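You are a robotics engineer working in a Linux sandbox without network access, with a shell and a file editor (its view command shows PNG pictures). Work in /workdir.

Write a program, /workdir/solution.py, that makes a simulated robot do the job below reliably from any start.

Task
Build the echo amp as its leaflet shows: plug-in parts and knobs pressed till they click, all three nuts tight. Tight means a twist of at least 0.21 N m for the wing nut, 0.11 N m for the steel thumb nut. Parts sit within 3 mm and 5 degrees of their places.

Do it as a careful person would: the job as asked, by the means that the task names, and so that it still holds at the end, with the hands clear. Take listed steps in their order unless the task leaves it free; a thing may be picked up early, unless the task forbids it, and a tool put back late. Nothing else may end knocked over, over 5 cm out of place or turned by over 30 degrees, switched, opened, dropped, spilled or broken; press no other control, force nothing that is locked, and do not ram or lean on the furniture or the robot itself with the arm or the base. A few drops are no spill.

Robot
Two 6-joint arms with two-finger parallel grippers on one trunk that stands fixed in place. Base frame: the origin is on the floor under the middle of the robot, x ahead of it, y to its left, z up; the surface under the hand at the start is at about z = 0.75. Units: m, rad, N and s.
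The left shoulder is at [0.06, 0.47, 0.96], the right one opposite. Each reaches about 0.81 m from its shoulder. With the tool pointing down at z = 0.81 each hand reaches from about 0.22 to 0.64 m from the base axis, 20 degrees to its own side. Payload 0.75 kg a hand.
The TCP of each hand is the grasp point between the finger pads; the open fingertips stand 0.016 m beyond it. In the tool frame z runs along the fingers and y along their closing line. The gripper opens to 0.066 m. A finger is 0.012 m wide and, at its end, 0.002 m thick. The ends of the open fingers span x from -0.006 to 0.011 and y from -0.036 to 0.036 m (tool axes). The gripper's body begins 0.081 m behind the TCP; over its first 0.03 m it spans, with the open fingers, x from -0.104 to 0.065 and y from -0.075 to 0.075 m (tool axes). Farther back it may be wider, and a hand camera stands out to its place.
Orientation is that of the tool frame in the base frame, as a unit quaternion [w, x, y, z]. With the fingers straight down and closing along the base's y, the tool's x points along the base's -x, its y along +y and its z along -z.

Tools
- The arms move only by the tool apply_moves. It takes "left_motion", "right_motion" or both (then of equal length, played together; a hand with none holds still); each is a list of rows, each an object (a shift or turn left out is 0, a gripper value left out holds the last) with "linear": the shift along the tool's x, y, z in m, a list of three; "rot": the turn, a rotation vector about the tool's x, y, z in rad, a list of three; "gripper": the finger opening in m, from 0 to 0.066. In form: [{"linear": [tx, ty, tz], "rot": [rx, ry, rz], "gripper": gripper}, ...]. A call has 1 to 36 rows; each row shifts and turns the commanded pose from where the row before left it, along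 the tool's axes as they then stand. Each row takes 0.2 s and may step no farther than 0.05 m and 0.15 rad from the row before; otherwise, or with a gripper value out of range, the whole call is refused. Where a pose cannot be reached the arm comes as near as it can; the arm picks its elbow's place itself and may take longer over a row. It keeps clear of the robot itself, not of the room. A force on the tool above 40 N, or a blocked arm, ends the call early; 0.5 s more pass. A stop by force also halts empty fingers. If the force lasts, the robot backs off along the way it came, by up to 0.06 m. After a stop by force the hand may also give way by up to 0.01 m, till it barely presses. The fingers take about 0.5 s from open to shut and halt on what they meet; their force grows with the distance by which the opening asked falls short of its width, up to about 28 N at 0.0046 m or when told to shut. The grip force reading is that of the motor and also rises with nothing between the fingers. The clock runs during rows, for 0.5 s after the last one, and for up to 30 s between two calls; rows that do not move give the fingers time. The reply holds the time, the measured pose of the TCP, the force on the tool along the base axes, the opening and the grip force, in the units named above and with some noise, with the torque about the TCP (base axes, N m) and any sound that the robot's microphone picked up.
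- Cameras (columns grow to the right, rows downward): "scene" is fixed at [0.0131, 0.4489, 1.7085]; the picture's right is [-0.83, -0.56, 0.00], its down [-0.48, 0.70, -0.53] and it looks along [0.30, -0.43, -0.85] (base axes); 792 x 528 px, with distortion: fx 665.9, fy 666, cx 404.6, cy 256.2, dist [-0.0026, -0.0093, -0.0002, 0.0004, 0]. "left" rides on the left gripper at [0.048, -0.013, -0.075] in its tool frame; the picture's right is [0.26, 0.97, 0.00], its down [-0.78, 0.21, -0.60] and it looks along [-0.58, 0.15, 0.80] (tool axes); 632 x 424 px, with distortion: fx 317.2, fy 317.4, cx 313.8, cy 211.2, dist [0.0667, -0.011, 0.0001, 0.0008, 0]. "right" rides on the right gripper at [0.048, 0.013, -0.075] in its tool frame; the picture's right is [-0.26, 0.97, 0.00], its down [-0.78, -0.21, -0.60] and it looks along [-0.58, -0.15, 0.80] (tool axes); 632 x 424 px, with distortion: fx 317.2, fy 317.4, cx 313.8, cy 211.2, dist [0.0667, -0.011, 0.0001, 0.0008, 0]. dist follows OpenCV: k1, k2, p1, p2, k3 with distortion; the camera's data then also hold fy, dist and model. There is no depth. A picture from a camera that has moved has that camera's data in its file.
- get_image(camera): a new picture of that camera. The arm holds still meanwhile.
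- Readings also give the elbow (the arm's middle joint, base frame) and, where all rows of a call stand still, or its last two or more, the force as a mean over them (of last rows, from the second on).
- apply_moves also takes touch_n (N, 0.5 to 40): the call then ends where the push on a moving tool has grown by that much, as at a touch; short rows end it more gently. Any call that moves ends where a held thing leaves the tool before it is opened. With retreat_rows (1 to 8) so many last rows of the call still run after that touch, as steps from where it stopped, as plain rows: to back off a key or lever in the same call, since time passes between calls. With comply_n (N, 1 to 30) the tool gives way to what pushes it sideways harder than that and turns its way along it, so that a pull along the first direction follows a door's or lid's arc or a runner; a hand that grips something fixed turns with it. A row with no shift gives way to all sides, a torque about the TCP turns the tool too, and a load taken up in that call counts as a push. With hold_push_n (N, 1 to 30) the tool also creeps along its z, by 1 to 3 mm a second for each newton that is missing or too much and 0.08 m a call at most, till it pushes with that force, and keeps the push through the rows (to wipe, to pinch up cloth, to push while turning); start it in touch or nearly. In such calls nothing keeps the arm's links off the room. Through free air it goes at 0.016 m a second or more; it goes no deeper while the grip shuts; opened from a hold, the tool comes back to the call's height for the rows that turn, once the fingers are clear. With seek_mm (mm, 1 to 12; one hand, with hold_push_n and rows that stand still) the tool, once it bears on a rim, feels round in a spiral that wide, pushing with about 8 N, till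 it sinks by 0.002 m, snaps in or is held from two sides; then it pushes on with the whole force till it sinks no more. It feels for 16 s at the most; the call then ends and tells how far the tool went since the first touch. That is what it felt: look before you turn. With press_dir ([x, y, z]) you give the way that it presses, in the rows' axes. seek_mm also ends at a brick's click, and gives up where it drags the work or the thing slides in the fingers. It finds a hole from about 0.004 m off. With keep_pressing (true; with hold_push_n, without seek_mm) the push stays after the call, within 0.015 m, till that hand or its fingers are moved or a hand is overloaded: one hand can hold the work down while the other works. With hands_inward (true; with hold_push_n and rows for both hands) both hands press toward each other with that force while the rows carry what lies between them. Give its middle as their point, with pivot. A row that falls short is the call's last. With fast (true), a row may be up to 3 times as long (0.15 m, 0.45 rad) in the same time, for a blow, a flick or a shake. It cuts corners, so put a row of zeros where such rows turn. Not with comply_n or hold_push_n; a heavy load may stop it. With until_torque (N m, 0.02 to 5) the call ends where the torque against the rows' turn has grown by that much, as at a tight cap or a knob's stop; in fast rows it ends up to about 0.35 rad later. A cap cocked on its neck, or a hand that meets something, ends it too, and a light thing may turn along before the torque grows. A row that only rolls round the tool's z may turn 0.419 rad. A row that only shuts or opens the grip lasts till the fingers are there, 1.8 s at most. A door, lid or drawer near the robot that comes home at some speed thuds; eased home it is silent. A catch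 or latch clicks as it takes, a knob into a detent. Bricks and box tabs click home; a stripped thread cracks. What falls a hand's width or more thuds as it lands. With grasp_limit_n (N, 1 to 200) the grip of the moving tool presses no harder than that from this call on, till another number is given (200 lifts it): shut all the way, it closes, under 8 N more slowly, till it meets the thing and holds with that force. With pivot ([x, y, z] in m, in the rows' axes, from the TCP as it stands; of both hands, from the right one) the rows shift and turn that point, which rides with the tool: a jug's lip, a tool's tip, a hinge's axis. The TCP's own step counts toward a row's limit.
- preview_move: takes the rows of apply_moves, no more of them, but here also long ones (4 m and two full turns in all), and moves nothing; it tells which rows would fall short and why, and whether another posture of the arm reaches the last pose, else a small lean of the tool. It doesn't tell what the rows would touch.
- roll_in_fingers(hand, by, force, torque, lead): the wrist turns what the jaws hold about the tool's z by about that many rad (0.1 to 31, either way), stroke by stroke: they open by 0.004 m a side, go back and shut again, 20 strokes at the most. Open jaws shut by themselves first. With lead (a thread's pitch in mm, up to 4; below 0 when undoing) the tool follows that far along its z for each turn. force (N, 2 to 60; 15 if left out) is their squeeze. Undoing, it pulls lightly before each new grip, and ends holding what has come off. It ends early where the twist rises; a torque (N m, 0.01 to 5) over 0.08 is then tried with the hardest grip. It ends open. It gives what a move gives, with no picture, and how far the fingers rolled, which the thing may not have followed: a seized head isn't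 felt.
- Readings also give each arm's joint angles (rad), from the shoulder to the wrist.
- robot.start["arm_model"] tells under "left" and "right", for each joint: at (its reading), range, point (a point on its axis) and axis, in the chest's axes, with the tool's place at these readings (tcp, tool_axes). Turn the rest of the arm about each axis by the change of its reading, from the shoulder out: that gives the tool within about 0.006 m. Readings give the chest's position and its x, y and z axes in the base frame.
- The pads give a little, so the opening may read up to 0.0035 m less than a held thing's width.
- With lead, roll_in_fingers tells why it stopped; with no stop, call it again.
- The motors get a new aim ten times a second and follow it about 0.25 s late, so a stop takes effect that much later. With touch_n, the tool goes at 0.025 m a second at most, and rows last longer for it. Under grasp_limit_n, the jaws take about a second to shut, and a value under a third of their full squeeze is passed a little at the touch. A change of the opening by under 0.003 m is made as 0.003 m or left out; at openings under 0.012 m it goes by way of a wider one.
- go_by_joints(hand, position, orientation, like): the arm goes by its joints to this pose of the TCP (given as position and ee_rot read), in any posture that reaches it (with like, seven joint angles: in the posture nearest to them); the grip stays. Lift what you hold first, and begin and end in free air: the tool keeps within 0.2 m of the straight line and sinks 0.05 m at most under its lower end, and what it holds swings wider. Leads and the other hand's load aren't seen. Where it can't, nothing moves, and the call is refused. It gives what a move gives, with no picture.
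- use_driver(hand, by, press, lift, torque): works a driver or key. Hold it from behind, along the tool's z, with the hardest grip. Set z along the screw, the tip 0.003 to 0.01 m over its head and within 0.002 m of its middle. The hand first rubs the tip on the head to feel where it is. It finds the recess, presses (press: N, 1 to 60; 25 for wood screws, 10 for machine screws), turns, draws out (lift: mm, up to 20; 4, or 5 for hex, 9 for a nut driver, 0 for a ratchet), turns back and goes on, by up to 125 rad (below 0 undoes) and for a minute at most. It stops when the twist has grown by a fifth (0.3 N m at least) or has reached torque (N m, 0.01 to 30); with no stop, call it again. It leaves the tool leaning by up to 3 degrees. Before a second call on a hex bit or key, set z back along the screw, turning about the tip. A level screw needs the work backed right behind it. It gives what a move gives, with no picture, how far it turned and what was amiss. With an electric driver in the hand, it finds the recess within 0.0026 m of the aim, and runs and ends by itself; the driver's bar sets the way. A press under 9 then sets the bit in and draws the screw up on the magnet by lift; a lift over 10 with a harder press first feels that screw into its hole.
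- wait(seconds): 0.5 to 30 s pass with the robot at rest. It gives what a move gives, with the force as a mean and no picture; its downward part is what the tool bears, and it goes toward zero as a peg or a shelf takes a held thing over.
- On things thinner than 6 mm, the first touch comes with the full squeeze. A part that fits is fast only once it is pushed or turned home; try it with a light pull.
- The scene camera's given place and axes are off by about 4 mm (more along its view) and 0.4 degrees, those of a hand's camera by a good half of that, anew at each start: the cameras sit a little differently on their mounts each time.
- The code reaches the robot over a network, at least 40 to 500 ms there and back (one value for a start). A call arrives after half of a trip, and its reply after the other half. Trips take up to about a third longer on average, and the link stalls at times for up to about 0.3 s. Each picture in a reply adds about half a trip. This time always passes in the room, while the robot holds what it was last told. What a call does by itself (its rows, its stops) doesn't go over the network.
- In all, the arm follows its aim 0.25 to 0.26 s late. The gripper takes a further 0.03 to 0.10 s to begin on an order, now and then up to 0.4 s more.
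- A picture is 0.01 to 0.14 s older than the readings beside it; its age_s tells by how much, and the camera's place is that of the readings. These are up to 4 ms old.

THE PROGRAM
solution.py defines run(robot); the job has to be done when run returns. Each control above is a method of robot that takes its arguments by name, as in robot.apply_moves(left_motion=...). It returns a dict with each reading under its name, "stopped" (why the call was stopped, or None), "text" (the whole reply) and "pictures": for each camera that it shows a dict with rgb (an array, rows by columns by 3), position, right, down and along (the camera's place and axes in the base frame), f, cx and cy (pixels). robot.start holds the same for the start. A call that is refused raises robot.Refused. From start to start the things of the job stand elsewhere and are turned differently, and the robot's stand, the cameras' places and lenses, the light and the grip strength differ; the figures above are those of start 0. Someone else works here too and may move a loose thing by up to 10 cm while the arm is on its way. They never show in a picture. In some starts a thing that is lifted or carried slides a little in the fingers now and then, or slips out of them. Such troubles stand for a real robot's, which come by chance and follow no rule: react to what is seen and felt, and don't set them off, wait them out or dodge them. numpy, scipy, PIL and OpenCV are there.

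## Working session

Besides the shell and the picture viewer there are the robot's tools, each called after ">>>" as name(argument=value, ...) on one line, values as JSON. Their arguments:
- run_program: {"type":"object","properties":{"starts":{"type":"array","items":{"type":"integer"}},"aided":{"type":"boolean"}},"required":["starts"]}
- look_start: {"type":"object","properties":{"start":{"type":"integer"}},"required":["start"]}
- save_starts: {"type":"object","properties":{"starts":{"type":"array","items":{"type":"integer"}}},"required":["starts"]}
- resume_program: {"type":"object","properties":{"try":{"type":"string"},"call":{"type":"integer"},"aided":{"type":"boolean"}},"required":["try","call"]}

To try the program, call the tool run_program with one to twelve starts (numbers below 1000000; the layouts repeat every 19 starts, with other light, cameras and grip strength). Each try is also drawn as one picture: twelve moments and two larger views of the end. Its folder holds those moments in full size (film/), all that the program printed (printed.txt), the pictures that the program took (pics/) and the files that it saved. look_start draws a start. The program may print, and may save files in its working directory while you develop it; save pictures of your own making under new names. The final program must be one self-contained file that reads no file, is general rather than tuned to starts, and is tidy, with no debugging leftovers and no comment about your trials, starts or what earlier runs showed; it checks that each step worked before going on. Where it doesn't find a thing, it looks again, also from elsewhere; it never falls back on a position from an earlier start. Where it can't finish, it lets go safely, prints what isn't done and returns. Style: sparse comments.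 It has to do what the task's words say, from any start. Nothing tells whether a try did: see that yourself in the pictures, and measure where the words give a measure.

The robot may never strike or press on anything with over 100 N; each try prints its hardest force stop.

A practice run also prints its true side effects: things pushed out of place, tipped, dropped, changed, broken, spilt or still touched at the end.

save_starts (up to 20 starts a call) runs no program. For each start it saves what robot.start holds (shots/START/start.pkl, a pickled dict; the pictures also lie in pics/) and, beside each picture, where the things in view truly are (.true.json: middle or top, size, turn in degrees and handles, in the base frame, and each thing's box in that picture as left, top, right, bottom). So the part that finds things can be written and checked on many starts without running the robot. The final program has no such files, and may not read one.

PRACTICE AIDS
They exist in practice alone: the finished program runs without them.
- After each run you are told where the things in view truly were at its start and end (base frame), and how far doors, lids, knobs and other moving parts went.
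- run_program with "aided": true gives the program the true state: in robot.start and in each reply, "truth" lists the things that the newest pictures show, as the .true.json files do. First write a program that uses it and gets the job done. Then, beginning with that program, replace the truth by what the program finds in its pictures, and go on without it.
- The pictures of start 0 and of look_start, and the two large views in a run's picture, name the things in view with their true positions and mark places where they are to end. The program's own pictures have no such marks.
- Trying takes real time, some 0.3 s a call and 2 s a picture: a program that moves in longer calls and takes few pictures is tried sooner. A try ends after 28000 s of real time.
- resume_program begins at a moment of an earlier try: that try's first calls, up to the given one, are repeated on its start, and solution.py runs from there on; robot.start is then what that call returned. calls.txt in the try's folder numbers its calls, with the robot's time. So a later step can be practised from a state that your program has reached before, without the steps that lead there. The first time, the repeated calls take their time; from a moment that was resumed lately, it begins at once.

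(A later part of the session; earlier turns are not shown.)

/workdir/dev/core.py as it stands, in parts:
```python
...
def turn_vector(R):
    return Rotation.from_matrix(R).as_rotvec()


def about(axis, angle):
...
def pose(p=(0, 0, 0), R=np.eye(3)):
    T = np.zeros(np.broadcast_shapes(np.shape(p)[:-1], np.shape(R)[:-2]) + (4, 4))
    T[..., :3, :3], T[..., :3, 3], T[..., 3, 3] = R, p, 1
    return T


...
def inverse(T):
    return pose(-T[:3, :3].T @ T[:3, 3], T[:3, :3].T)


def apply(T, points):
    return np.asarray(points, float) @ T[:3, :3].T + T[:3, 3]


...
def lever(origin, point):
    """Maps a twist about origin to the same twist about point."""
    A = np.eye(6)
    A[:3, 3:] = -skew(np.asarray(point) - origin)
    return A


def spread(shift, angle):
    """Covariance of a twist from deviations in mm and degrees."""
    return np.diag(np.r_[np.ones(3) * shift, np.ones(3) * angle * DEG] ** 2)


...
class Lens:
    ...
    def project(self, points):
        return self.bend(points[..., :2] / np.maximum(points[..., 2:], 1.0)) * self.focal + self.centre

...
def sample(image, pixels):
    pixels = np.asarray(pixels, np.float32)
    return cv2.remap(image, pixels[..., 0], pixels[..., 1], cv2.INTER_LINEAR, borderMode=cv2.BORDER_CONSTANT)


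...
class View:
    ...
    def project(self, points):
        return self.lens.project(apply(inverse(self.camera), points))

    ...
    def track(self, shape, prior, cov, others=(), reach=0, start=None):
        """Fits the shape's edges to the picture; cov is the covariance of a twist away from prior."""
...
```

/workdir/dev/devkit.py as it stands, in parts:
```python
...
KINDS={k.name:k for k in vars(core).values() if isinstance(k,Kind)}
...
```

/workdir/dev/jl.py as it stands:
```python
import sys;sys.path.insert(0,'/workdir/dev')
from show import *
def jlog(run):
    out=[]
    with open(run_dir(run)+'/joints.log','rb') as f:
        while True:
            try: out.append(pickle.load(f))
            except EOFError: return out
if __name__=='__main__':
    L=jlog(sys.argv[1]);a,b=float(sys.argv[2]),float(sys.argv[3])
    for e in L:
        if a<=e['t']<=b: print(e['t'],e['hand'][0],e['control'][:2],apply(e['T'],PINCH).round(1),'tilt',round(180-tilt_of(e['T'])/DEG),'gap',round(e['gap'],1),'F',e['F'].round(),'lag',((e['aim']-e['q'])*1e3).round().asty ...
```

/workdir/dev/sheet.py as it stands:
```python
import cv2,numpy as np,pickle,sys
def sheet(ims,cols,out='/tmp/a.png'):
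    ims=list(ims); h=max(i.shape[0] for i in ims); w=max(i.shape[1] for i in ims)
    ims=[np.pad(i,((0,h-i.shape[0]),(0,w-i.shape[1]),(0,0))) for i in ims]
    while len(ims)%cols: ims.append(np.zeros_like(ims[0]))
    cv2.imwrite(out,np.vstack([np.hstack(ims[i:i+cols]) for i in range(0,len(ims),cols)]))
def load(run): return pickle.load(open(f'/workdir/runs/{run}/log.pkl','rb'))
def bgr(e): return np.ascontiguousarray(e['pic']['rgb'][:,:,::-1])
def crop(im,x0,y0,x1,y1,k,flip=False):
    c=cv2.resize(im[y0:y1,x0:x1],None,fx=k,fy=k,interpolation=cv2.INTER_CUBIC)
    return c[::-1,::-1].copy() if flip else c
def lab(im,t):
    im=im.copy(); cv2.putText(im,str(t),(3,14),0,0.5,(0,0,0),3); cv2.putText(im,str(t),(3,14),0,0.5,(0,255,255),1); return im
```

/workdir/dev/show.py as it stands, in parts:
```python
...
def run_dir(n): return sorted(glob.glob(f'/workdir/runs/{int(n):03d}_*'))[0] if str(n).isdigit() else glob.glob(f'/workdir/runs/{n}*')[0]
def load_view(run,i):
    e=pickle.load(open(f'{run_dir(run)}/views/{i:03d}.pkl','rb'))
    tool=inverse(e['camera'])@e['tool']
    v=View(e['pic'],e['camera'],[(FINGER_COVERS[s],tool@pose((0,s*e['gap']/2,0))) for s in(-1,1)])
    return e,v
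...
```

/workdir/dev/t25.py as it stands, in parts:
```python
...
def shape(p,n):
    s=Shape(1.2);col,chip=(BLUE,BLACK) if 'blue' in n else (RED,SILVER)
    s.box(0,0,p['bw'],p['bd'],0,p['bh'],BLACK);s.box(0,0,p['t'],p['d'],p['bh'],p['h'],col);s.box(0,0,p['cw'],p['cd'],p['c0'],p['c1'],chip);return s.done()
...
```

View /tmp/b.png

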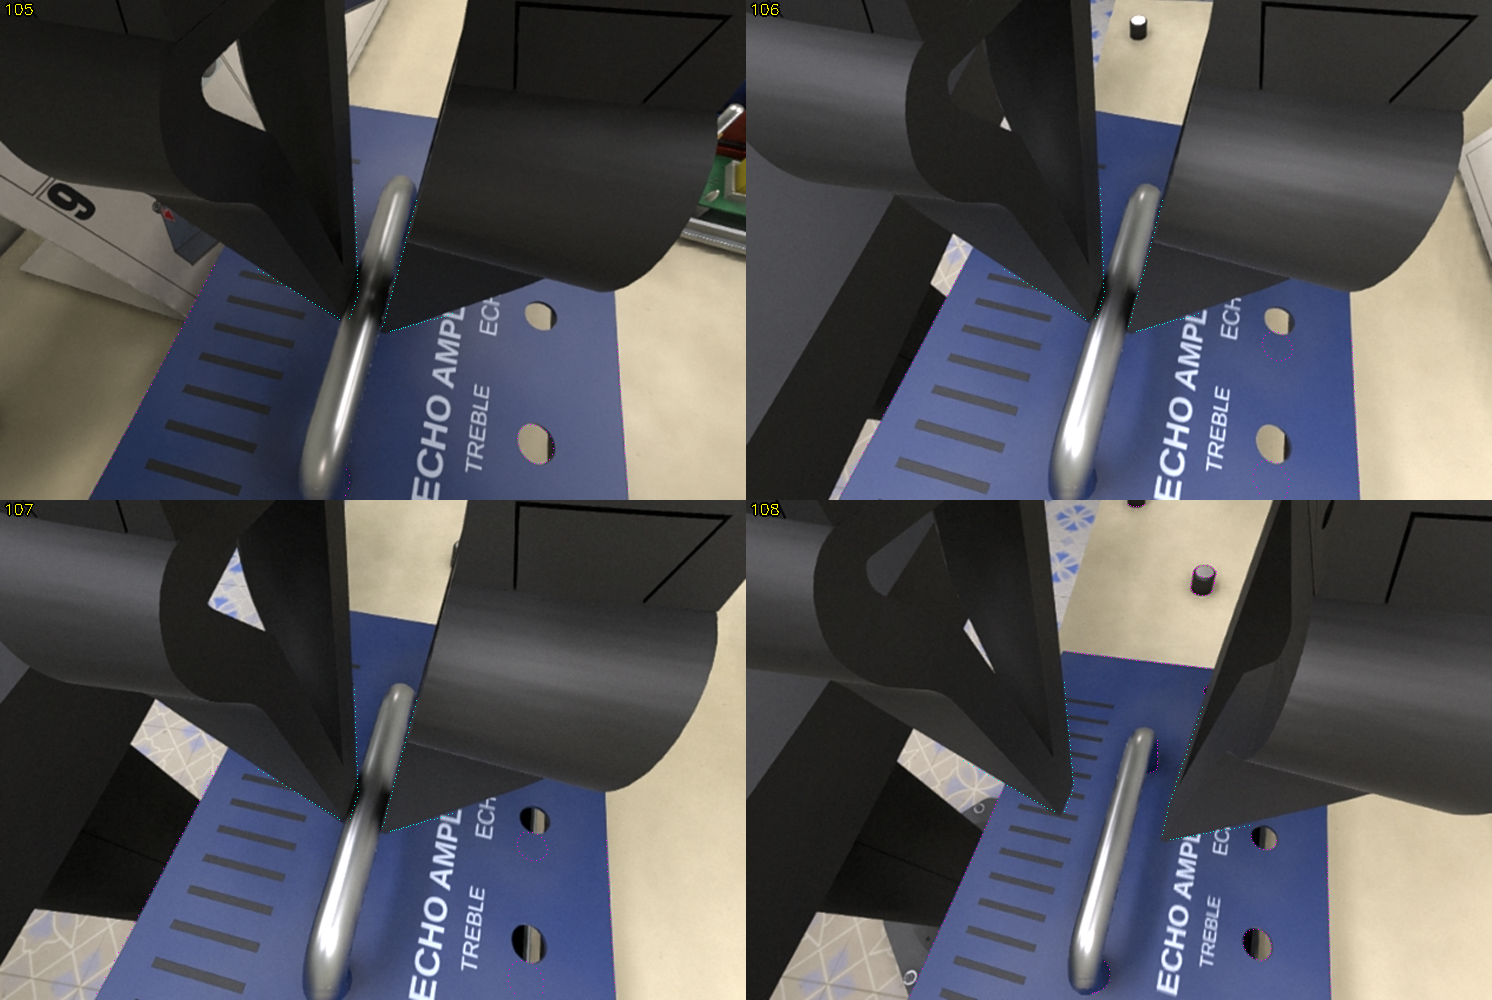

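View /tmp/a.png

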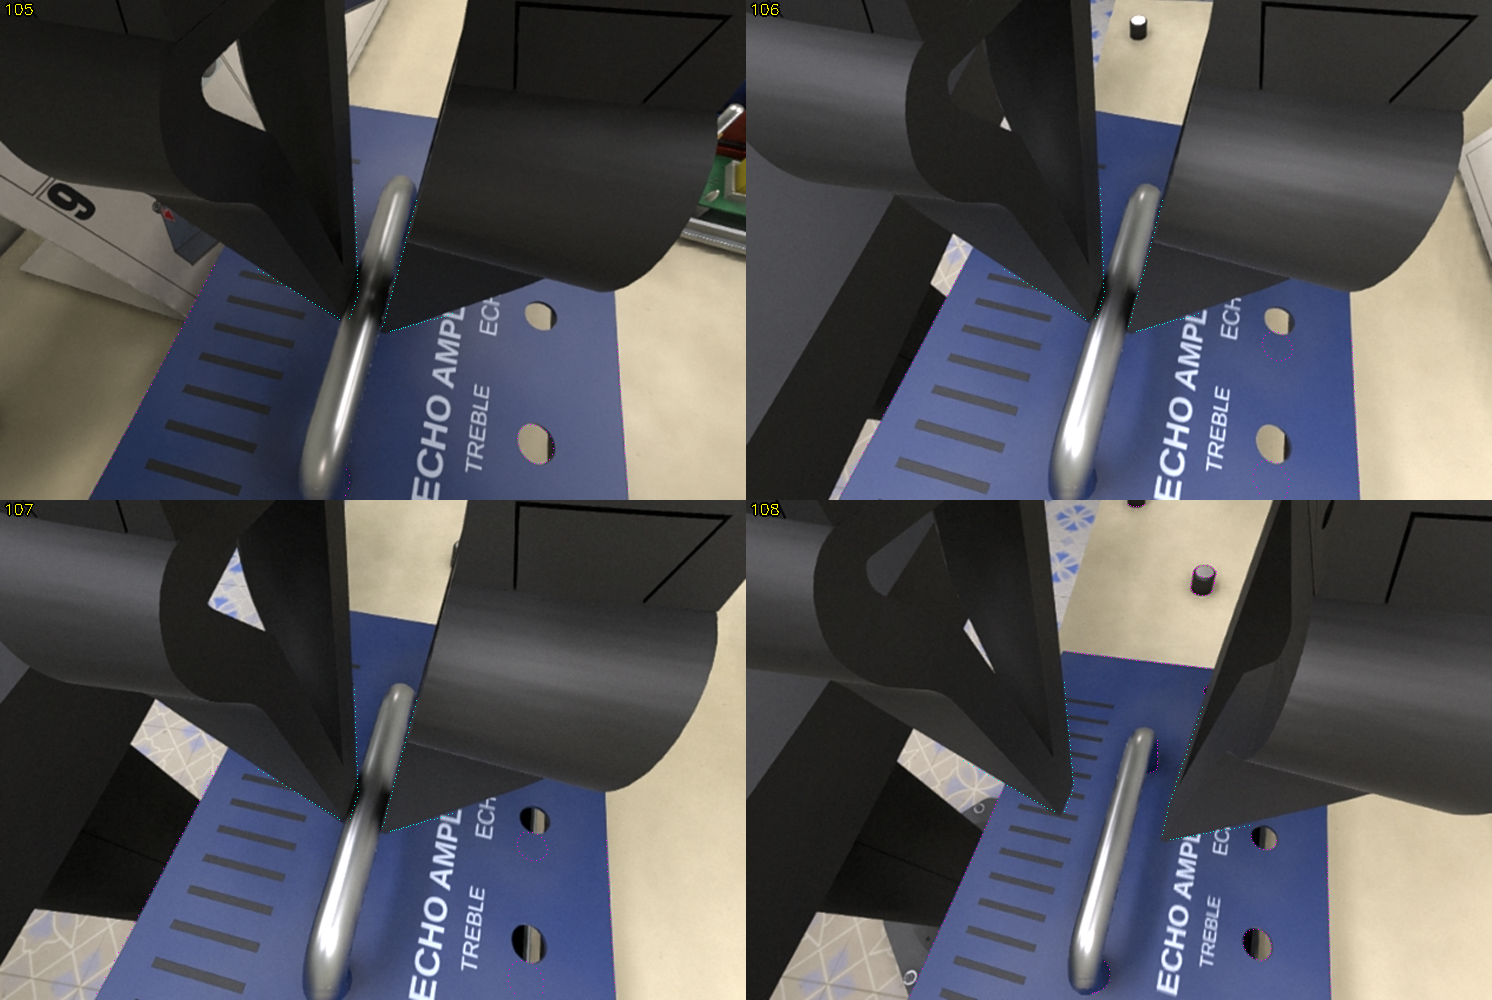

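```bash
cd /workdir/dev; cat > t32.py <<'EOF'
from jl import *
import re
for d in sorted(glob.glob('/workdir/runs/05[2457]_start*')):
    try: txt=open(d+'/log.txt').read().split('\n');L=jlog(d.split('/')[-1])
    except Exception as e: continue
    n=0;held=None
    for i,e in enumerate(L):
        if e['held'] and not held: n+=1;t0=L[i-1]['t'];p0=L[i-1]['T'][:3,3]
        held=e['held']
        if e['stop'] and 'left the tool' in e['stop']:
            print(d[-11:],'LEFT lift',n,e['held'],'dt',round(e['t']-t0,1),'at',e['T'][:3,3].round(),'from',p0.round(),e['stop'][:18])
    last=''
    for l in txt:
        if l.startswith('PLAN'): last=l.split(' grip')[0][5:];k=0
        m=re.search(r'^  v(\d+) [lr].*\|(\w+) +(NO )?(\d\.\d\d)/\d+ (\d+\.\d) (\d+\.\d)$',l)
        if l.startswith(('   seat','   left','   stroke','   haul')): last=''
        if m and last and m[2][:4]==last[:4] and (float(m[5])>3.5 or (m[3] and 0)): print(d[-11:],'  jump',last,l[:8],m[4],m[5],m[6])
EOF
python3 t32.py | head -70; python3 show.py 057_start86 F 46
```

```text
052_start12   jump ring transformer left   v4 l|r 0.85 3.7 0.3
052_start13 LEFT lift 26 main board dt 2.3 at [ 506. -327.  801.] from [ 507. -327.  774.] stopped in row 1 (
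052_start13   jump clamp disc left   v50 l| 0.94 4.0 0.1
052_start13   jump main board right   v99 r| 0.78 15.6 0.7
052_start13   jump fuse right   v112 r 0.90 4.5 1.0
052_start13   jump capacitor right   v130 r 0.92 3.9 0.1
052_start13   jump capacitor right   v147 r 0.97 3.6 0.1
052_start13   jump heat sink right   v167 r 0.96 5.6 1.3
052_start13   jump heat sink right   v191 r 0.90 5.4 2.4
052_start14   jump tone board right   v60 r| 0.93 7.7 0.5
052_start28 LEFT lift 21 tone board dt 6.8 at [271. -63. 853.] from [ 435. -133.  780.] stopped in row 24 
052_start29   jump ring transformer left   v4 l|r 0.93 4.6 0.1
052_start29   jump clamp disc left   v26 l| 0.94 6.2 0.9
052_start29   jump capacitor right   v97 r| 0.95 5.4 0.7
052_start30   jump capacitor right   v106 r 0.96 5.5 0.3
052_start30   jump thumb nut left   v164 l 0.81 4.8 0.0
052_start36 LEFT lift 3 ring transformer dt 3.0 at [305.  13. 798.] from [304.  16. 774.] stopped (left hand
052_start36   jump capacitor right   v130 r 0.85 4.2 0.1
054_start39   jump thumb nut right   v9 r|t 0.81 4.8 0.1
054_start39   jump capacitor right   v116 r 0.94 5.8 0.1
054_start40   jump capacitor right   v96 r| 0.77 7.2 0.4
054_start40   jump capacitor right   v113 r 0.68 4.6 0.1
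054_start41   jump fuse right   v78 r| 0.76 3.7 0.2
054_start42   jump capacitor right   v5 r|c 0.95 4.7 0.6
054_start42   jump tone board right   v60 r| 0.94 8.1 0.8
054_start42   jump capacitor right   v102 r 0.93 3.6 0.4
054_start46   jump capacitor right   v104 r 0.82 4.2 0.5
054_start46   jump heat sink right   v125 r 0.97 3.9 0.4
054_start46   jump heat sink right   v129 r 0.97 3.9 0.8
054_start47 LEFT lift 1 ring transformer dt 4.4 at [357. 193. 903.] from [336. 188. 774.] stopped in row 6 (
054_start53   jump capacitor right   v99 r| 0.96 5.4 0.2
054_start56 LEFT lift 54 thumb nut dt 8.2 at [441. 254. 829.] from [435. 245. 829.] stopped (left hand
055_start61 LEFT lift 4 clamp disc dt 3.3 at [330. 229. 869.] from [304. 282. 769.] stopped in row 5 (
055_start61   jump capacitor right   v5 r|c 0.98 4.0 0.5
055_start61   jump capacitor right   v99 r| 0.98 3.9 0.6
055_start62   jump ring transformer left   v4 l|r 0.87 4.0 0.3
055_start63   jump capacitor right   v91 r| 0.60 4.0 0.3
055_start66   jump heat sink right   v136 r 0.93 4.0 0.2
055_start66   jump thumb nut right   v170 r 0.85 3.6 0.0
055_start69 LEFT lift 21 tone board dt 4.8 at [ 449. -306.  859.] from [ 639. -272.  770.] stopped in row 9 (
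055_start71   jump capacitor right   v111 r 0.95 4.6 0.3
055_start73   jump wing nut left   v41 l| 0.57 5.3 3.9
055_start73   jump wing nut left   v42 l| 0.74 6.2 6.1
055_start73   jump wing nut right   v46 r| 0.65 3.6 1.7
055_start73   jump capacitor right   v110 r 0.87 6.2 0.3
055_start73   jump capacitor right   v127 r 0.89 10.0 0.0
055_start75   jump ring transformer left   v9 l|r 0.95 4.1 0.1
055_start75   jump capacitor right   v112 r 0.93 6.8 0.2
57_start109 LEFT lift 2 ring transformer dt 3.5 at [434. 157. 849.] from [396. 255. 773.] stopped in row 6 (
057_start76   jump capacitor right   v80 r| 0.88 8.0 0.6
057_start77   jump capacitor right   v85 r| 0.84 5.8 0.1
057_start77   jump heat sink left   v102 l 0.72 4.3 2.7
057_start78   jump capacitor right   v73 r| 0.96 6.0 0.1
057_start86   jump ring transformer left   v2 l|r 0.93 4.3 0.3
057_start86   jump tone board right   v46 r| 0.58 9.5 1.3
057_start89 LEFT lift 6 hood dt 8.6 at [444. 163. 871.] from [481. 173. 842.] stopped in row 32 
057_start89   jump fuse right   v66 r| 0.98 4.3 0.9
057_start89   jump capacitor right   v89 r| 0.97 4.1 0.1
057_start89   jump heat sink right   v113 r 0.97 3.9 0.3
057_start91   jump capacitor right   v70 r| 0.92 4.7 0.4
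057_start91   jump hood left   v106 l 0.75 10.0 1.0
057_start93   jump knob left   v193 l 0.96 3.6 0.3
```

View /tmp/a.png

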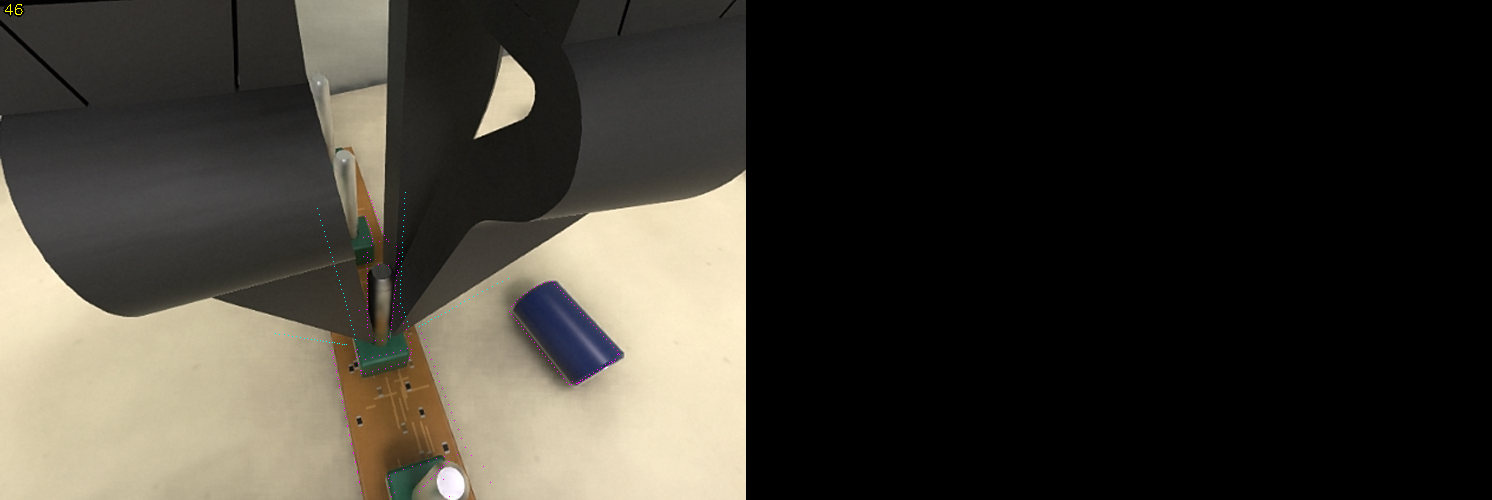

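```bash
cd /workdir/dev; sed -n 1,244p src/p3_vision.py
```

```text
# ---------------------------------------------------------------- seeing

# Stresses differences of hue over those of brightness, which shadows make too.
HUES = np.float32(np.eye(3) - 0.67 * np.outer(unit(BENCH[:3]), unit(BENCH[:3])))


def shade(rgb):
    """Two hues and the brightness of colours, as logarithms against the table's."""
    logs = np.log((np.asarray(rgb, np.float32)[..., :3] + 14) / (np.float32(BENCH[:3]) + 14))
    return logs @ np.float32([[1, 0, 1 / 3], [-1, -1, 1 / 3], [0, 1, 1 / 3]])


def strangeness(shades):
    """From 0 for bare table, lit or in shadow, to 1 for anything else."""
    light = np.maximum(shades[..., 2] - 0.15, 0) / 0.08 + np.maximum(-0.55 - shades[..., 2], 0) / 0.2
    return 1 - np.exp(-(((shades[..., 0] / 0.04) ** 2 + (shades[..., 1] / 0.06) ** 2) ** 2 + light ** 2))


def likeness(shades, colour):
    """How well shades of a picture pass for a colour."""
    colour = np.asarray(colour, np.float32)
    own, mirrors = shade(colour), colour[..., 3] > 0
    hue = np.where(mirrors, 0.16, 0.13 + 0.3 * np.hypot(own[..., 0], own[..., 1]))
    off = shades - own
    light = np.where(mirrors, np.where(off[..., 2] > 0, 0.2, 1.1), 0.65)
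    return np.exp(-(off[..., 0] ** 2 + off[..., 1] ** 2) / hue ** 2 - (off[..., 2] / light) ** 2)


def pixel_grid(columns, rows):
    return np.stack(np.meshgrid(columns, rows), -1).astype(np.float32)


class Lens:
    def __init__(self, picture):
        self.focal = np.array([picture["f"], picture.get("fy", picture["f"])], float)
        self.centre = np.array([picture["cx"], picture["cy"]], float)
        self.dist = np.array(picture.get("dist", np.zeros(5)), float)
        self.size = np.array(picture["rgb"].shape[1::-1])

    def bend(self, n):
        k1, k2, p1, p2, k3 = self.dist
        x, y = n[..., 0], n[..., 1]
        r2 = np.minimum(x * x + y * y, 3.0)
        gain = 1 + r2 * (k1 + r2 * (k2 + r2 * k3))
        return np.stack([x * gain + 2 * p1 * x * y + p2 * (r2 + 2 * x * x),
                         y * gain + 2 * p2 * x * y + p1 * (r2 + 2 * y * y)], -1)

    def project(self, points):
        return self.bend(points[..., :2] / np.maximum(points[..., 2:], 1.0)) * self.focal + self.centre

    def rays(self, pixels):
        target = (np.asarray(pixels, float) - self.centre) / self.focal
        n = target
        for _ in range(4):
            n = n + target - self.bend(n)
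        return unit(np.concatenate([n, np.ones_like(n[..., :1])], -1))

    def inside(self, pixels, margin=2):
        return ((pixels > margin) & (pixels < self.size - 1 - margin)).all(-1)


def sample(image, pixels):
    pixels = np.asarray(pixels, np.float32)
    return cv2.remap(image, pixels[..., 0], pixels[..., 1], cv2.INTER_LINEAR, borderMode=cv2.BORDER_CONSTANT)


class Fit:
    """A pose found in a picture, with what the picture alone tells about it."""

    def __init__(self, T, info=None, pull=None, share=0.0, count=0):
        self.T, self.share, self.count = T, share, count
        self.info = np.zeros((6, 6)) if info is None else info
        self.pull = np.zeros(6) if pull is None else pull


class View:
    """A picture, the pose of its camera and the bodies (shape, pose) of the hand that took it."""

    def __init__(self, picture, camera, own=(), gain=(1, 1, 1)):
        self.lens, self.camera, self.own = Lens(picture), camera, list(own)
        self.rgb = np.ascontiguousarray(picture["rgb"], np.uint8)
        self.gain = self.balance(np.float32(gain))
        self.slopes = [cv2.Scharr(self.rgb, cv2.CV_16S, dx, 1 - dx) for dx in (1, 0)]

    def balance(self, gain):
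        """The gains that give the table its known colour."""
        pixels = pixel_grid(*(np.arange(4, size, 8) for size in self.lens.size))
        x, y, _ = self.on_level(pixels, TABLE_Z).T
        colours = self.rgb[4::8, 4::8][((x > TABLE_EDGE) & (x < 560) & (y > -540) & (y < 430)).T]
        for tolerance in (0.14, 0.06, 0.03):
            shades = shade(colours * gain)
            bare = (norm(shades[:, :2]) < tolerance) & (shades[:, 2] > -0.6)
            if bare.sum() > 200:
                gain = gain * np.float32(BENCH[:3] / np.median(colours[bare] * gain, axis=0))
        return gain

    def shades(self, pixels):
        return shade(sample(self.rgb, pixels) * self.gain)

    def project(self, points):
        return self.lens.project(apply(inverse(self.camera), points))

    def rays(self, pixels):
        return self.lens.rays(pixels) @ self.camera[:3, :3].T

    def on_level(self, pixels, z):
        rays, eye = self.rays(pixels), self.camera[:3, 3]
        return eye + rays * (z - eye[2]) / np.minimum(rays[..., 2:], -1e-3)

    def shows(self, point, radius=0.0):
        local = apply(inverse(self.camera), point)
        return local[Z] > 20 and self.lens.inside(self.lens.project(local), -radius * self.lens.focal[0] / local[Z])

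    def hand_bodies(self):
        return [(shape, self.camera @ T) for shape, T in self.own]

    def cover(self, bodies):
        """Marks the pixels that these bodies or the hand cover."""
        mask = np.zeros(self.lens.size[::-1], np.uint8)
        for shape, T in list(bodies) + self.hand_bodies():
            for hull in shape.hulls if self.shows(apply(T, shape.middle), 1.7 * shape.radius) else ():
                cv2.fillConvexPoly(mask, cv2.convexHull(self.project(apply(T, hull)).round().astype(np.int32)), 1)
        return mask

    def render(self, rays, bodies):
        """Along each ray: the distance, the index of the body (-1 for the table) and its colour."""
        eye = self.camera[:3, 3]
        depth, index = np.full(len(rays), 1e5), np.full(len(rays), -1)
        colour = np.tile(np.array(BENCH, float), (len(rays), 1))
        for k, (shape, T) in enumerate(bodies):
            offset = apply(T, shape.middle) - eye
            near = np.nonzero(offset @ offset - (rays @ offset) ** 2 < shape.radius ** 2)[0]
            if len(near):
                i, t, solid, normal = shape.cast(apply(inverse(T), eye), rays[near] @ T[:3, :3])
                front = t < depth[near[i]]
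                i = near[i[front]]
                depth[i], index[i], colour[i] = t[front], k, shape.colours[solid[front]]
                colour[i, :3] *= np.where(colour[i, 3] < 0, 0.9, 0.76 + 0.24 * normal[front] @ T[2, :3])[:, None]
        return depth, index, colour

    def normals(self, points, tangents):
        pixels = self.project(points)
        step = self.project(points + 0.1 * tangents) - pixels
        return pixels, unit(step[:, ::-1] * (1, -1)), 10 * norm(step)

    def edges(self, shape, T, others, most=700):
        """The shape's visible edge points with the step in colour that is expected across them."""
        eye = self.camera[:3, 3]
        local, tangents = shape.outline(apply(inverse(T), eye))
        points = apply(T, local)
        pixels, normals, scale = self.normals(points, tangents @ T[:3, :3].T)
        lot = np.arange(len(points)) * 0.6180339887 % 1
        ahead = (points - eye) @ self.camera[:3, 2] > 20
        keep = np.nonzero(ahead & self.lens.inside(pixels) & (lot < scale * shape.step / 2.5))[0]
        bodies = [(shape, T)] + list(others) + self.hand_bodies()
        depth = self.render(unit(points[keep] - eye), bodies)[0]
        keep = keep[depth > norm(points[keep] - eye) - 0.6]
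        keep = keep[np.argsort(lot[keep])[:most]]
        sides = pixels[keep] + normals[keep] * np.array([1.0, -1.0])[:, None, None]
        depth, index, colour = self.render(self.rays(sides.reshape(-1, 2)), bodies)
        depth, index, colour = depth.reshape(2, -1), index.reshape(2, -1), colour.reshape(2, -1, 4)
        step = colour[0, :, :3] - colour[1, :, :3]
        floor = (index < 0).any(0) & (self.on_level(pixels[keep], TABLE_Z)[:, X] < TABLE_EDGE)
        vague = floor | (colour[..., 3].max(0) > 0) | ((index > len(others)).any(0) & (norm(step) < 110))
        hidden = ((index > 0) & (depth < norm(points[keep] - eye) - 2)).any(0)
        good = (norm(step) > 8) & ~hidden
        sure = np.where(vague | (norm(step) < 45), 0, norm(step) / (norm(step @ HUES) ** 2 + 1))[:, None] * (step @ HUES)
        self.kept = keep[good]  # DEV
        return local[keep[good]], tangents[keep[good]], sure[good]

    def response(self, pixels, normals, sure):
        """Strength of the expected edge at pixels (edges by places by 2)."""
        slope = sum(sample(s, pixels) * n[:, None, None] for s, n in zip(self.slopes, normals.T.astype(np.float32)))
        slope *= self.gain / 32
        hues = slope @ HUES
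        size, hue_size = (np.sqrt(np.einsum("npc,npc->np", s, s)) for s in (slope, hues))
        signed = np.einsum("npc,nc->np", hues, sure.astype(np.float32))
        return np.where(sure.any(1)[:, None], np.maximum(1.4 * signed - 0.4 * hue_size * norm(sure)[:, None], 0), size)

    def best_shift(self, pixels, normals, sure, reach):
        """The shift in the picture, within reach pixels, under which the edges match best."""
        pick = np.arange(0, len(pixels), max(1, len(pixels) // 110))
        pixels, normals, sure = pixels[pick], normals[pick], sure[pick]
        steps = np.arange(-reach, reach + 0.1, 1.5 if reach < 25 else 2.0)
        shifts = np.stack(np.meshgrid(steps, steps), -1).reshape(-1, 2)
        shifts = shifts[norm(shifts) <= reach]
        spots = pixels[:, None] + shifts
        strength = self.response(spots, normals, sure)
        across = self.response(spots, normals[:, ::-1] * (1, -1), 0 * sure)
        strength = np.maximum(strength - 0.6 * across, 0)
        score = (strength / (strength + 8)).mean(0) * (1 - 0.1 * (norm(shifts) / reach) ** 2)
        return shifts[score.argmax()], score.max()

    def jacobian(self, points, origin):
        """How pixels move under a twist about origin."""
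        local = apply(inverse(self.camera), points)
        n = local[:, :2] / local[:, 2:]
        axes = self.camera[:3, :3].T
        scale = self.lens.focal * (1 + 2 * self.lens.dist[0] * (n ** 2).sum(1, keepdims=True)) / local[:, 2:]
        by_shift = (axes[:2] - n[..., None] * axes[2]) * scale[..., None]
        return np.concatenate([by_shift, np.cross((points - origin)[:, None], by_shift)], 2)

    def track(self, shape, prior, cov, others=(), reach=0, start=None):
        """Fits the shape's edges to the picture; cov is the covariance of a twist away from prior."""
        T = prior if start is None else start
        stiffness = np.linalg.inv(cov + spread(0.01, 0.005))
        fit = Fit(T)
        for radius in ([0] if reach else []) + ([8.0] if reach > 12 and shape.radius > 50 else []) + [4.0, 2.5, 1.6]:
            if radius != 1.6:
                local, tangents, sure = self.edges(shape, T, others, 700 if radius == 2.5 else 300)
            if len(local) < 8:
                return Fit(T)
            points = apply(T, local)
            pixels, normals, _ = self.normals(points, tangents @ T[:3, :3].T)
            J = self.jacobian(points, T[:3, 3])
            away = twist_between(prior, T)
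            if not radius:
                shift, _ = self.best_shift(pixels, normals, sure, reach)
                J = J.reshape(-1, 6) / np.sqrt(len(local))
                want = np.tile(shift, len(local)) / np.sqrt(len(local))
                T = nudged(T, np.linalg.solve(J.T @ J + stiffness, J.T @ want - stiffness @ away))
                continue
            J = np.einsum("nc,ncj->nj", normals, J)
            offsets = np.arange(-radius - 0.5, radius + 0.6, 0.5)
            strength = self.response(pixels[:, None] + offsets[:, None] * normals[:, None], normals, sure)
            left, mid, right = strength[:, :-2], strength[:, 1:-1], strength[:, 2:]
            peaks = np.where((mid >= left) & (mid > right), mid / (mid + 8), 0)
            places = offsets[1:-1] + 0.25 * (right - left) / np.maximum(2 * mid - left - right, 1e-3)
            twist, rows = np.zeros(6), np.arange(len(local))
            for width in np.linspace(radius, 0.35 * radius, 5):
                miss = places - (J @ twist)[:, None]
                merit = peaks ** 2 / (1 + (miss / width) ** 2) ** 2
                best = merit.argmax(1)
                weight, found = 2 * merit[rows, best], np.where(peaks[rows, best] > 0, places[rows, best], 0)
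                info, pull = J.T @ (J * weight[:, None]), J.T @ (weight * found)
                twist = np.linalg.solve(info + stiffness, pull - stiffness @ away)
            T = nudged(T, twist)
            matched = (np.abs(found - J @ twist) < 1.0) & (peaks[rows, best] > 0.3)
            share = np.average(matched, weights=np.where(sure.any(1), 1, 0.4))
            fit = Fit(T, info, pull - info @ twist, share, int(matched.sum()))
            fit.debug = (self.kept, pixels + normals * found[:, None], normals, weight, matched)  # DEV
        return fit
```

```bash
cd /workdir/dev; grep -n "class Shape" -A150 src/p1_geom.py | cut -d- -f2- | sed -n 1,150p
```

```text
130:class Shape:
    """A body made of convex solids, with sample points on its edges."""

    PLANES = 8

    def __init__(self, step):
        self.step = step
        self.solids, self.hulls, self.edges, self.drums = [], [], [], []

    def count(self, length):
        return max(1, int(round(length / self.step)))

    def line(self, a, b):
        a, b = np.array(a, float), np.array(b, float)
        n = self.count(norm(b - a))
        share = (np.arange(n)[:, None] + 0.7) / (n + 0.4)
        self.edges.append(np.c_[a + share * (b - a), np.tile(unit(b - a), (n, 1))])

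    def circle(self, x, y, z, r):
        a = np.linspace(0, 2 * np.pi, max(10, self.count(2 * np.pi * r)), endpoint=False)
        c, s = np.cos(a), np.sin(a)
        self.edges.append(np.c_[x + r * c, y + r * s, z + 0 * a, -s, c, 0 * a])

    def add(self, planes, corners, colour, drum=(0, 0, 1e4, 0)):
        planes = np.array(planes, float)
        planes = planes[np.arange(self.PLANES) % len(planes)]
        corners = np.array(corners, float)
        self.solids.append((planes, drum, colour, corners.min(0), corners.max(0)))
        self.hulls.append(corners)

    def box(self, x, y, width, depth, z0, z1, colour, edges=True):
        low, high = (x - width / 2, y - depth / 2, z0), (x + width / 2, y + depth / 2, z1)
        planes = np.r_[np.c_[np.eye(3), high], -np.c_[np.eye(3), low]]
        corners = np.array(list(itertools.product(*zip(low, high))))
        self.add(planes, corners, colour)
        for i, bit in itertools.product(range(8), (1, 2, 4)):
            if edges and not i & bit and (z1 - z0 > 0.5 or i & 1):
                self.line(corners[i], corners[i | bit])

    def drum(self, x, y, r, z0, z1, colour, bore=0, rims=(0, 1), sides=True):
        corners = [(x + r * np.cos(a), y + r * np.sin(a), z) for a in np.arange(12) * np.pi / 6 for z in (z0, z1)]
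        self.add([(0, 0, 1, z1), (0, 0, -1, -z0)], corners, colour, (x, y, r, bore))
        for end in rims:
            self.circle(x, y, (z0, z1)[end], r)
        if bore:
            self.circle(x, y, z1, bore)
        if sides:
            n = self.count(z1 - z0)
            self.drums += [(x, y, z0 + (k + 0.7) / (n + 0.4) * (z1 - z0), r) for k in range(n)]

    def spot(self, x, y, r, z, colour):
        self.drum(x, y, r, z, z + 0.02, colour, rims=(1,), sides=False)

    def frame(self, x, y, width, depth, wall, z0, z1, colour):
        for s in (-1, 1):
            self.box(x + s * (width - wall) / 2, y, wall, depth, z0, z1, colour, False)
            self.box(x, y + s * (depth - wall) / 2, width, wall, z0, z1, colour, False)
        for inset, z in itertools.product((0, wall), (z0, z1)):
            ring = [(x + i * (width / 2 - inset), y + j * (depth / 2 - inset), z)
                    for i, j in ((-1, -1), (1, -1), (1, 1), (-1, 1))]
            for k in range(4):
                self.line(ring[k - 1], ring[k])
                if z == z0 and not inset:
                    self.line(ring[k], (*ring[k][:2], z1))

    def wedge(self, corners, colour):
        planes = np.unique(ConvexHull(corners).equations.round(6), axis=0)
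        self.add(planes * (1, 1, 1, -1), corners, colour)

    def done(self):
        planes, drums, colours, low, high = (np.array(a, float) for a in zip(*self.solids))
        self.planes, self.tubes, self.colours = planes, drums, colours
        self.centres, self.radii = (low + high) / 2, norm(high - low) / 2
        largest = ((high - low) * np.roll(high - low, 1, 1)).sum(1).argmax()
        self.colour, self.heart = colours[largest], self.centres[largest]
        self.low, self.high = low.min(0), high.max(0)
        self.middle, self.radius = (self.low + self.high) / 2, norm(self.high - self.low) / 2
        self.edges = np.vstack(self.edges) if self.edges else np.zeros((0, 6))
        self.points = self.edges[::len(self.edges) // 150 + 1, :3]
        self.drums = np.array(self.drums, float).reshape(-1, 4)
        return self

    def footprint(self, margin=0.0, count=2):
        """Points round the rectangle that the upright body stands in."""
        xs, ys = (np.linspace(self.low[k] - margin, self.high[k] + margin, count) for k in (X, Y))
        return np.array([(x, y, 0) for x in xs for y in ys if x in xs[[0, -1]] or y in ys[[0, -1]]])

    def outline(self, eye):
        """Edge points and their tangents, with the drums' silhouettes as seen from eye."""
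        rows = [self.edges]
        to_eye = eye[:2] - self.drums[:, :2]
        bearing = np.arctan2(to_eye[:, 1], to_eye[:, 0])
        half = np.arccos(np.minimum(self.drums[:, 3] / np.maximum(norm(to_eye), 1e-6), 1))
        for a in (bearing - half, bearing + half):
            points = self.drums[:, :3] + self.drums[:, 3:] * np.c_[np.cos(a), np.sin(a), 0 * a]
            rows.append(np.c_[points, np.tile(UP, (len(a), 1))])
        rows = np.vstack(rows)
        return rows[:, :3], rows[:, 3:]

    def cast(self, eye, rays):
        """First hits of unit rays: which rays, how far, on which solid, with which normal."""
        offset = self.centres - eye
        along = rays @ offset.T
        i, j = np.nonzero((offset ** 2).sum(1) - along ** 2 < self.radii ** 2)
        d, planes, rows = rays[i], self.planes[j], np.arange(len(i))
        rate = np.einsum("pkc,pc->pk", planes[..., :3], d) + 1e-12
        t = (self.planes[..., 3] - self.planes[..., :3] @ eye)[j] / rate
        entries = np.where(rate < 0, t, -np.inf)
        face = entries.argmax(1)
        enter, leave = entries[rows, face], np.where(rate > 0, t, np.inf).min(1)
        normal = planes[rows, face, :3]
        start, flat = eye[:2] - self.tubes[j, :2], d[:, :2]
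        a, b = (flat ** 2).sum(1) + 1e-12, (start * flat).sum(1)
        base = b * b - a * (start ** 2).sum(1)
        outer, inner = (np.sqrt(np.maximum(base + a * self.tubes[j, k] ** 2, 0)) for k in (2, 3))
        on_side = (-b - outer) / a > enter
        enter, leave = np.maximum(enter, (-b - outer) / a), np.minimum(leave, (-b + outer) / a)
        in_bore = np.abs(enter * a + b) < inner
        enter = np.where(in_bore, (-b + inner) / a, enter)
        radial = unit(np.c_[start + enter[:, None] * flat, 0 * a])
        normal = np.where(in_bore[:, None], -radial, np.where(on_side[:, None], radial, normal))
        hit = np.nonzero((enter < leave) & (enter > 0))[0]
        hit = hit[np.lexsort((enter[hit], i[hit]))]
        hit = hit[np.diff(i[hit], prepend=-1) > 0]
        return i[hit], enter[hit], j[hit], normal[hit]
```

```bash
cd /workdir/dev; cat > t33.py <<'EOF'
from show import *
import re
ims=[]
for run in ['057_start76','057_start77','057_start84','057_start93']:
    txt=open(run_dir(run)+'/log.txt').read()
    seg=txt[txt.index('===== 14'):txt.index('===== 15')]
    ids=[int(m) for m in re.findall(r'^  v(\d+) [lr].*hood',seg,re.M)]
    for i in (ids[0],ids[-1]):
        e,v=load_view(run,i);T=[T for n,T,_ in e['things'] if n=='hood'][0]
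        g=np.stack(np.meshgrid(np.arange(-110,110,1/3),np.arange(75,-75,-1/3)),-1);p=np.concatenate([g,np.full(g.shape[:2]+(1,),54)],-1)
        im=sample(v.rgb,v.project(apply(T,p)))[:,:,::-1].copy();ims.append(im)
        if run=='057_start84' or run=='057_start76':
            sh=cv2.cvtColor(im,cv2.COLOR_BGR2GRAY).astype(float);row=sh[int((75-50)*3):int((75-44)*3)].mean(0);d=np.diff(cv2.GaussianBlur(row[None],(0,0),1)[0])
            print(run,i,[round((k+.5)/3-110,1)*np.sign(1) for k in range(1,len(d)-1) if abs(d[k])>2 and abs(d[k])>=abs(d[k-1]) and abs(d[k])>abs(d[k+1])])
sheet([cv2.resize(i,None,fx=.56,fy=.56,interpolation=cv2.INTER_AREA) for i in ims],4)
EOF
python3 t33.py
```

```text
057_start76 104 [-48.5, -41.5, -38.8, -31.5, -28.8, -21.5, -18.8, -11.5, -8.8, -1.2, 1.2, 8.8, 11.2, 14.8]
057_start76 107 [-45.2, -41.5, -39.2, -31.5, -29.2, -21.5, -19.2, -11.5, -8.8, -1.5, 1.2, 8.5, 11.2, 18.5, 21.8, 56.8, 61.5, 67.2, 68.8, 71.2, 102.5]
057_start84 120 [-51.8, -48.5, -41.2, -38.5, -31.2, -28.5, -21.2, -18.5, -11.2, -8.5, -0.8, 1.5, 9.2, 11.5, 16.8]
057_start84 123 [-50.5, -48.8, -41.2, -38.8, -31.2, -28.8, -21.2, -18.8, -11.2, -8.8, -1.2, 1.5, 8.8, 11.5, 18.8, 22.2, 71.5, 102.5]
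```

View /tmp/a.png

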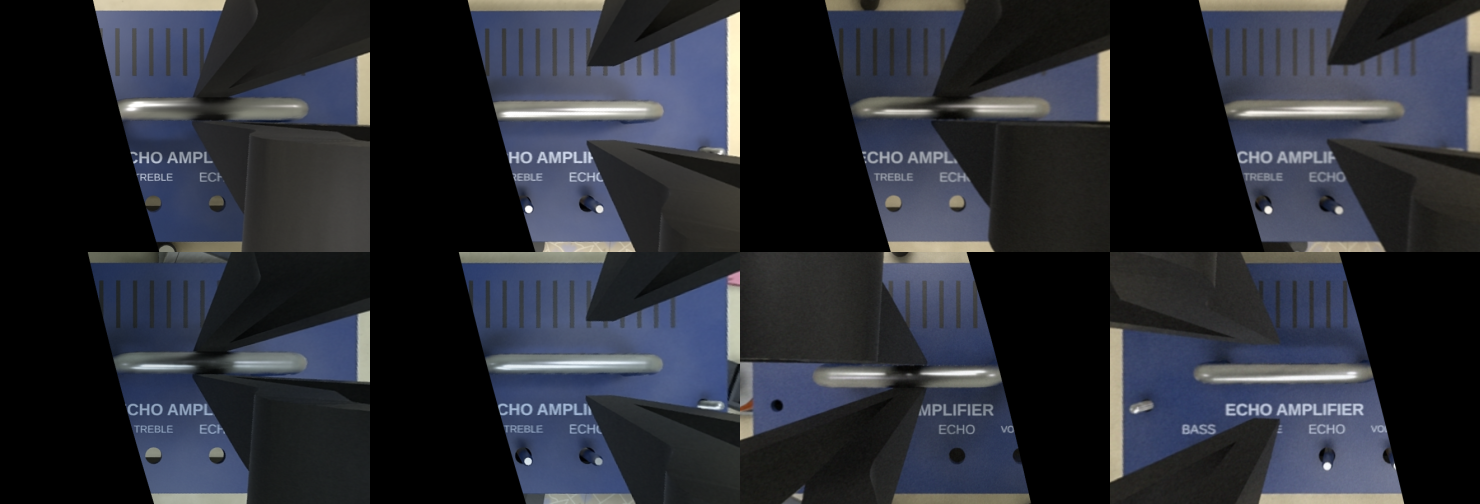

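```bash
cd /workdir/dev; cat > t34.py <<'EOF'
from show import *
run,name,a,b=sys.argv[1],sys.argv[2],int(sys.argv[3]),int(sys.argv[4])
e0,v0=load_view(run,a);e,v=load_view(run,b);k=KINDS[name];s=k.shape
T0=[T for n,T,p in e0['things'] if n==name and p in HANDS][0]
T=e['camera']@inverse(e0['camera'])@T0;tool=e['tool']
def rep(tag,f):
    d=inverse(tool)@f.T@inverse(T)@tool;print(tag,round(f.share,2),f.count,'slide',(apply(d,PINCH)-PINCH).round(1),(turn_vector(d[:3,:3])/DEG).round(1))
rep('narrow',v.track(s,T,spread(.3,.3)))
A=lever(apply(tool,PINCH),T[:3,3]);cov=A@SLIPPED@A.T
rep('wide0',v.track(s,T,SLIPPED));rep('wide0 pinch',v.track(s,T,cov));rep('wide',v.track(s,T,SLIPPED,(),35))
for x,z,r in itertools.product((0,-4,4),(0,5),(0,-4,4)):
    S=tool@pose(PINCH)@pose((x,0,z),about(Y,r*DEG))@pose(-PINCH)@inverse(tool)@T
    rep(str((x,z,r)),v.track(s,T,cov,start=S))
EOF
python3 t34.py 057_start91 hood 105 106; for s in 76 77 78 84 87 89 93; do grep -A8 "===== 14" ../runs/057_start$s/log.txt | grep "|hood" | head -3| tr '\n' ' ' | cut -c1-160; echo; done
```

```text
narrow 0.37 41 slide [-0.3 -0.6  0.5] [ 0.1  0.1 -0. ]
wide0 0.94 80 slide [-0.6 -0.3  4. ] [-1.5  0.  -0.1]
wide0 pinch 0.95 81 slide [-0.6 -0.5  4. ] [-1.7  0.  -0.1]
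wide 0.75 62 slide [6.3 1.3 5. ] [-0.1 -0.   0.2]
(0, 0, 0) 0.95 81 slide [-0.6 -0.5  4. ] [-1.7  0.  -0.1]
(0, 0, -4) 0.96 78 slide [-0.7 -0.9  4. ] [-2.   0.1 -0.1]
(0, 0, 4) 0.22 26 slide [-0.9  2.   2.1] [ 1.5  5.3 -0.5]
(0, 5, 0) 0.97 84 slide [-0.6 -0.1  4. ] [-1.3 -0.  -0. ]
(0, 5, -4) 0.96 83 slide [-0.6 -0.1  4. ] [-1.4 -0.  -0. ]
(0, 5, 4) 0.97 84 slide [-0.7 -0.1  4. ] [-1.3  0.1  0. ]
(-4, 0, 0) 0.38 46 slide [-3.3  0.2  0. ] [ 0.6 -1.5  1.2]
(-4, 0, -4) 0.36 44 slide [-5.3 -0.3  0.8] [-0.2 -0.9  0.7]
(-4, 0, 4) 0.23 28 slide [-3.7  0.8  1.2] [ 0.9  5.8 -1. ]
(-4, 5, 0) 0.48 26 slide [-2.6  0.1  5. ] [-0.5 -1.1 -0.5]
(-4, 5, -4) 0.51 31 slide [-3.1  2.7  4.5] [ 1.7 -1.9 -0.4]
(-4, 5, 4) 0.95 81 slide [-0.6 -0.3  4. ] [-1.5  0.  -0.1]
(4, 0, 0) 0.34 40 slide [2.6 0.7 1. ] [1.1 0.3 0.2]
(4, 0, -4) 0.95 81 slide [-0.6 -0.3  4. ] [-1.5 -0.  -0.1]
(4, 0, 4) 0.15 18 slide [3.9 0.6 0.9] [0.9 1.9 1.7]
(4, 5, 0) 0.75 62 slide [ 4.4 -0.9  4.8] [-2.   0.1 -0.1]
(4, 5, -4) 0.97 85 slide [-0.7 -0.2  4. ] [-1.4  0.   0. ]
(4, 5, 4) 0.76 62 slide [ 5.1 -0.2  4.9] [-1.5  0.  -0. ]
  v104 l|hood 0.95/61 1.7 0.4   v105 l|hood 0.93/61 0.3 0.1   v106 l|hood 0.94/62 0.1 0.1 

  v127 l|hood 0.93/82 1.2 0.1   v128 l|hood 0.95/85 0.1 0.1   v129 l|hood 0.97/88 0.0 0.0 

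  v111 l|hood 0.97/85 1.5 0.4   v112 l|hood 0.94/82 0.2 0.1   v113 l|hood 0.94/82 0.1 0.0 

|hood 1.55* 0.25 0.21SAVED s14_1 call 990 t 1271.1   v120 l|hood 0.96/78 2.0 0.5   v121 l|hood 0.96/80 0.1 0.1 

  v119 l|hood 0.96/65 1.3 0.5   v120 l|hood 0.94/65 0.1 0.1   v121 l|hood 0.98/69 0.0 0.0 

  v127 l|hood 0.97/88 1.1 1.1   v128 l|hood 0.97/89 0.1 0.0   v129 l|hood 0.98/91 0.0 0.0 

  v125 l|hood 0.98/81 1.1 0.4   v126 l|hood 0.97/83 0.0 0.1   v127 l|hood 0.98/81 0.0 0.0 
```

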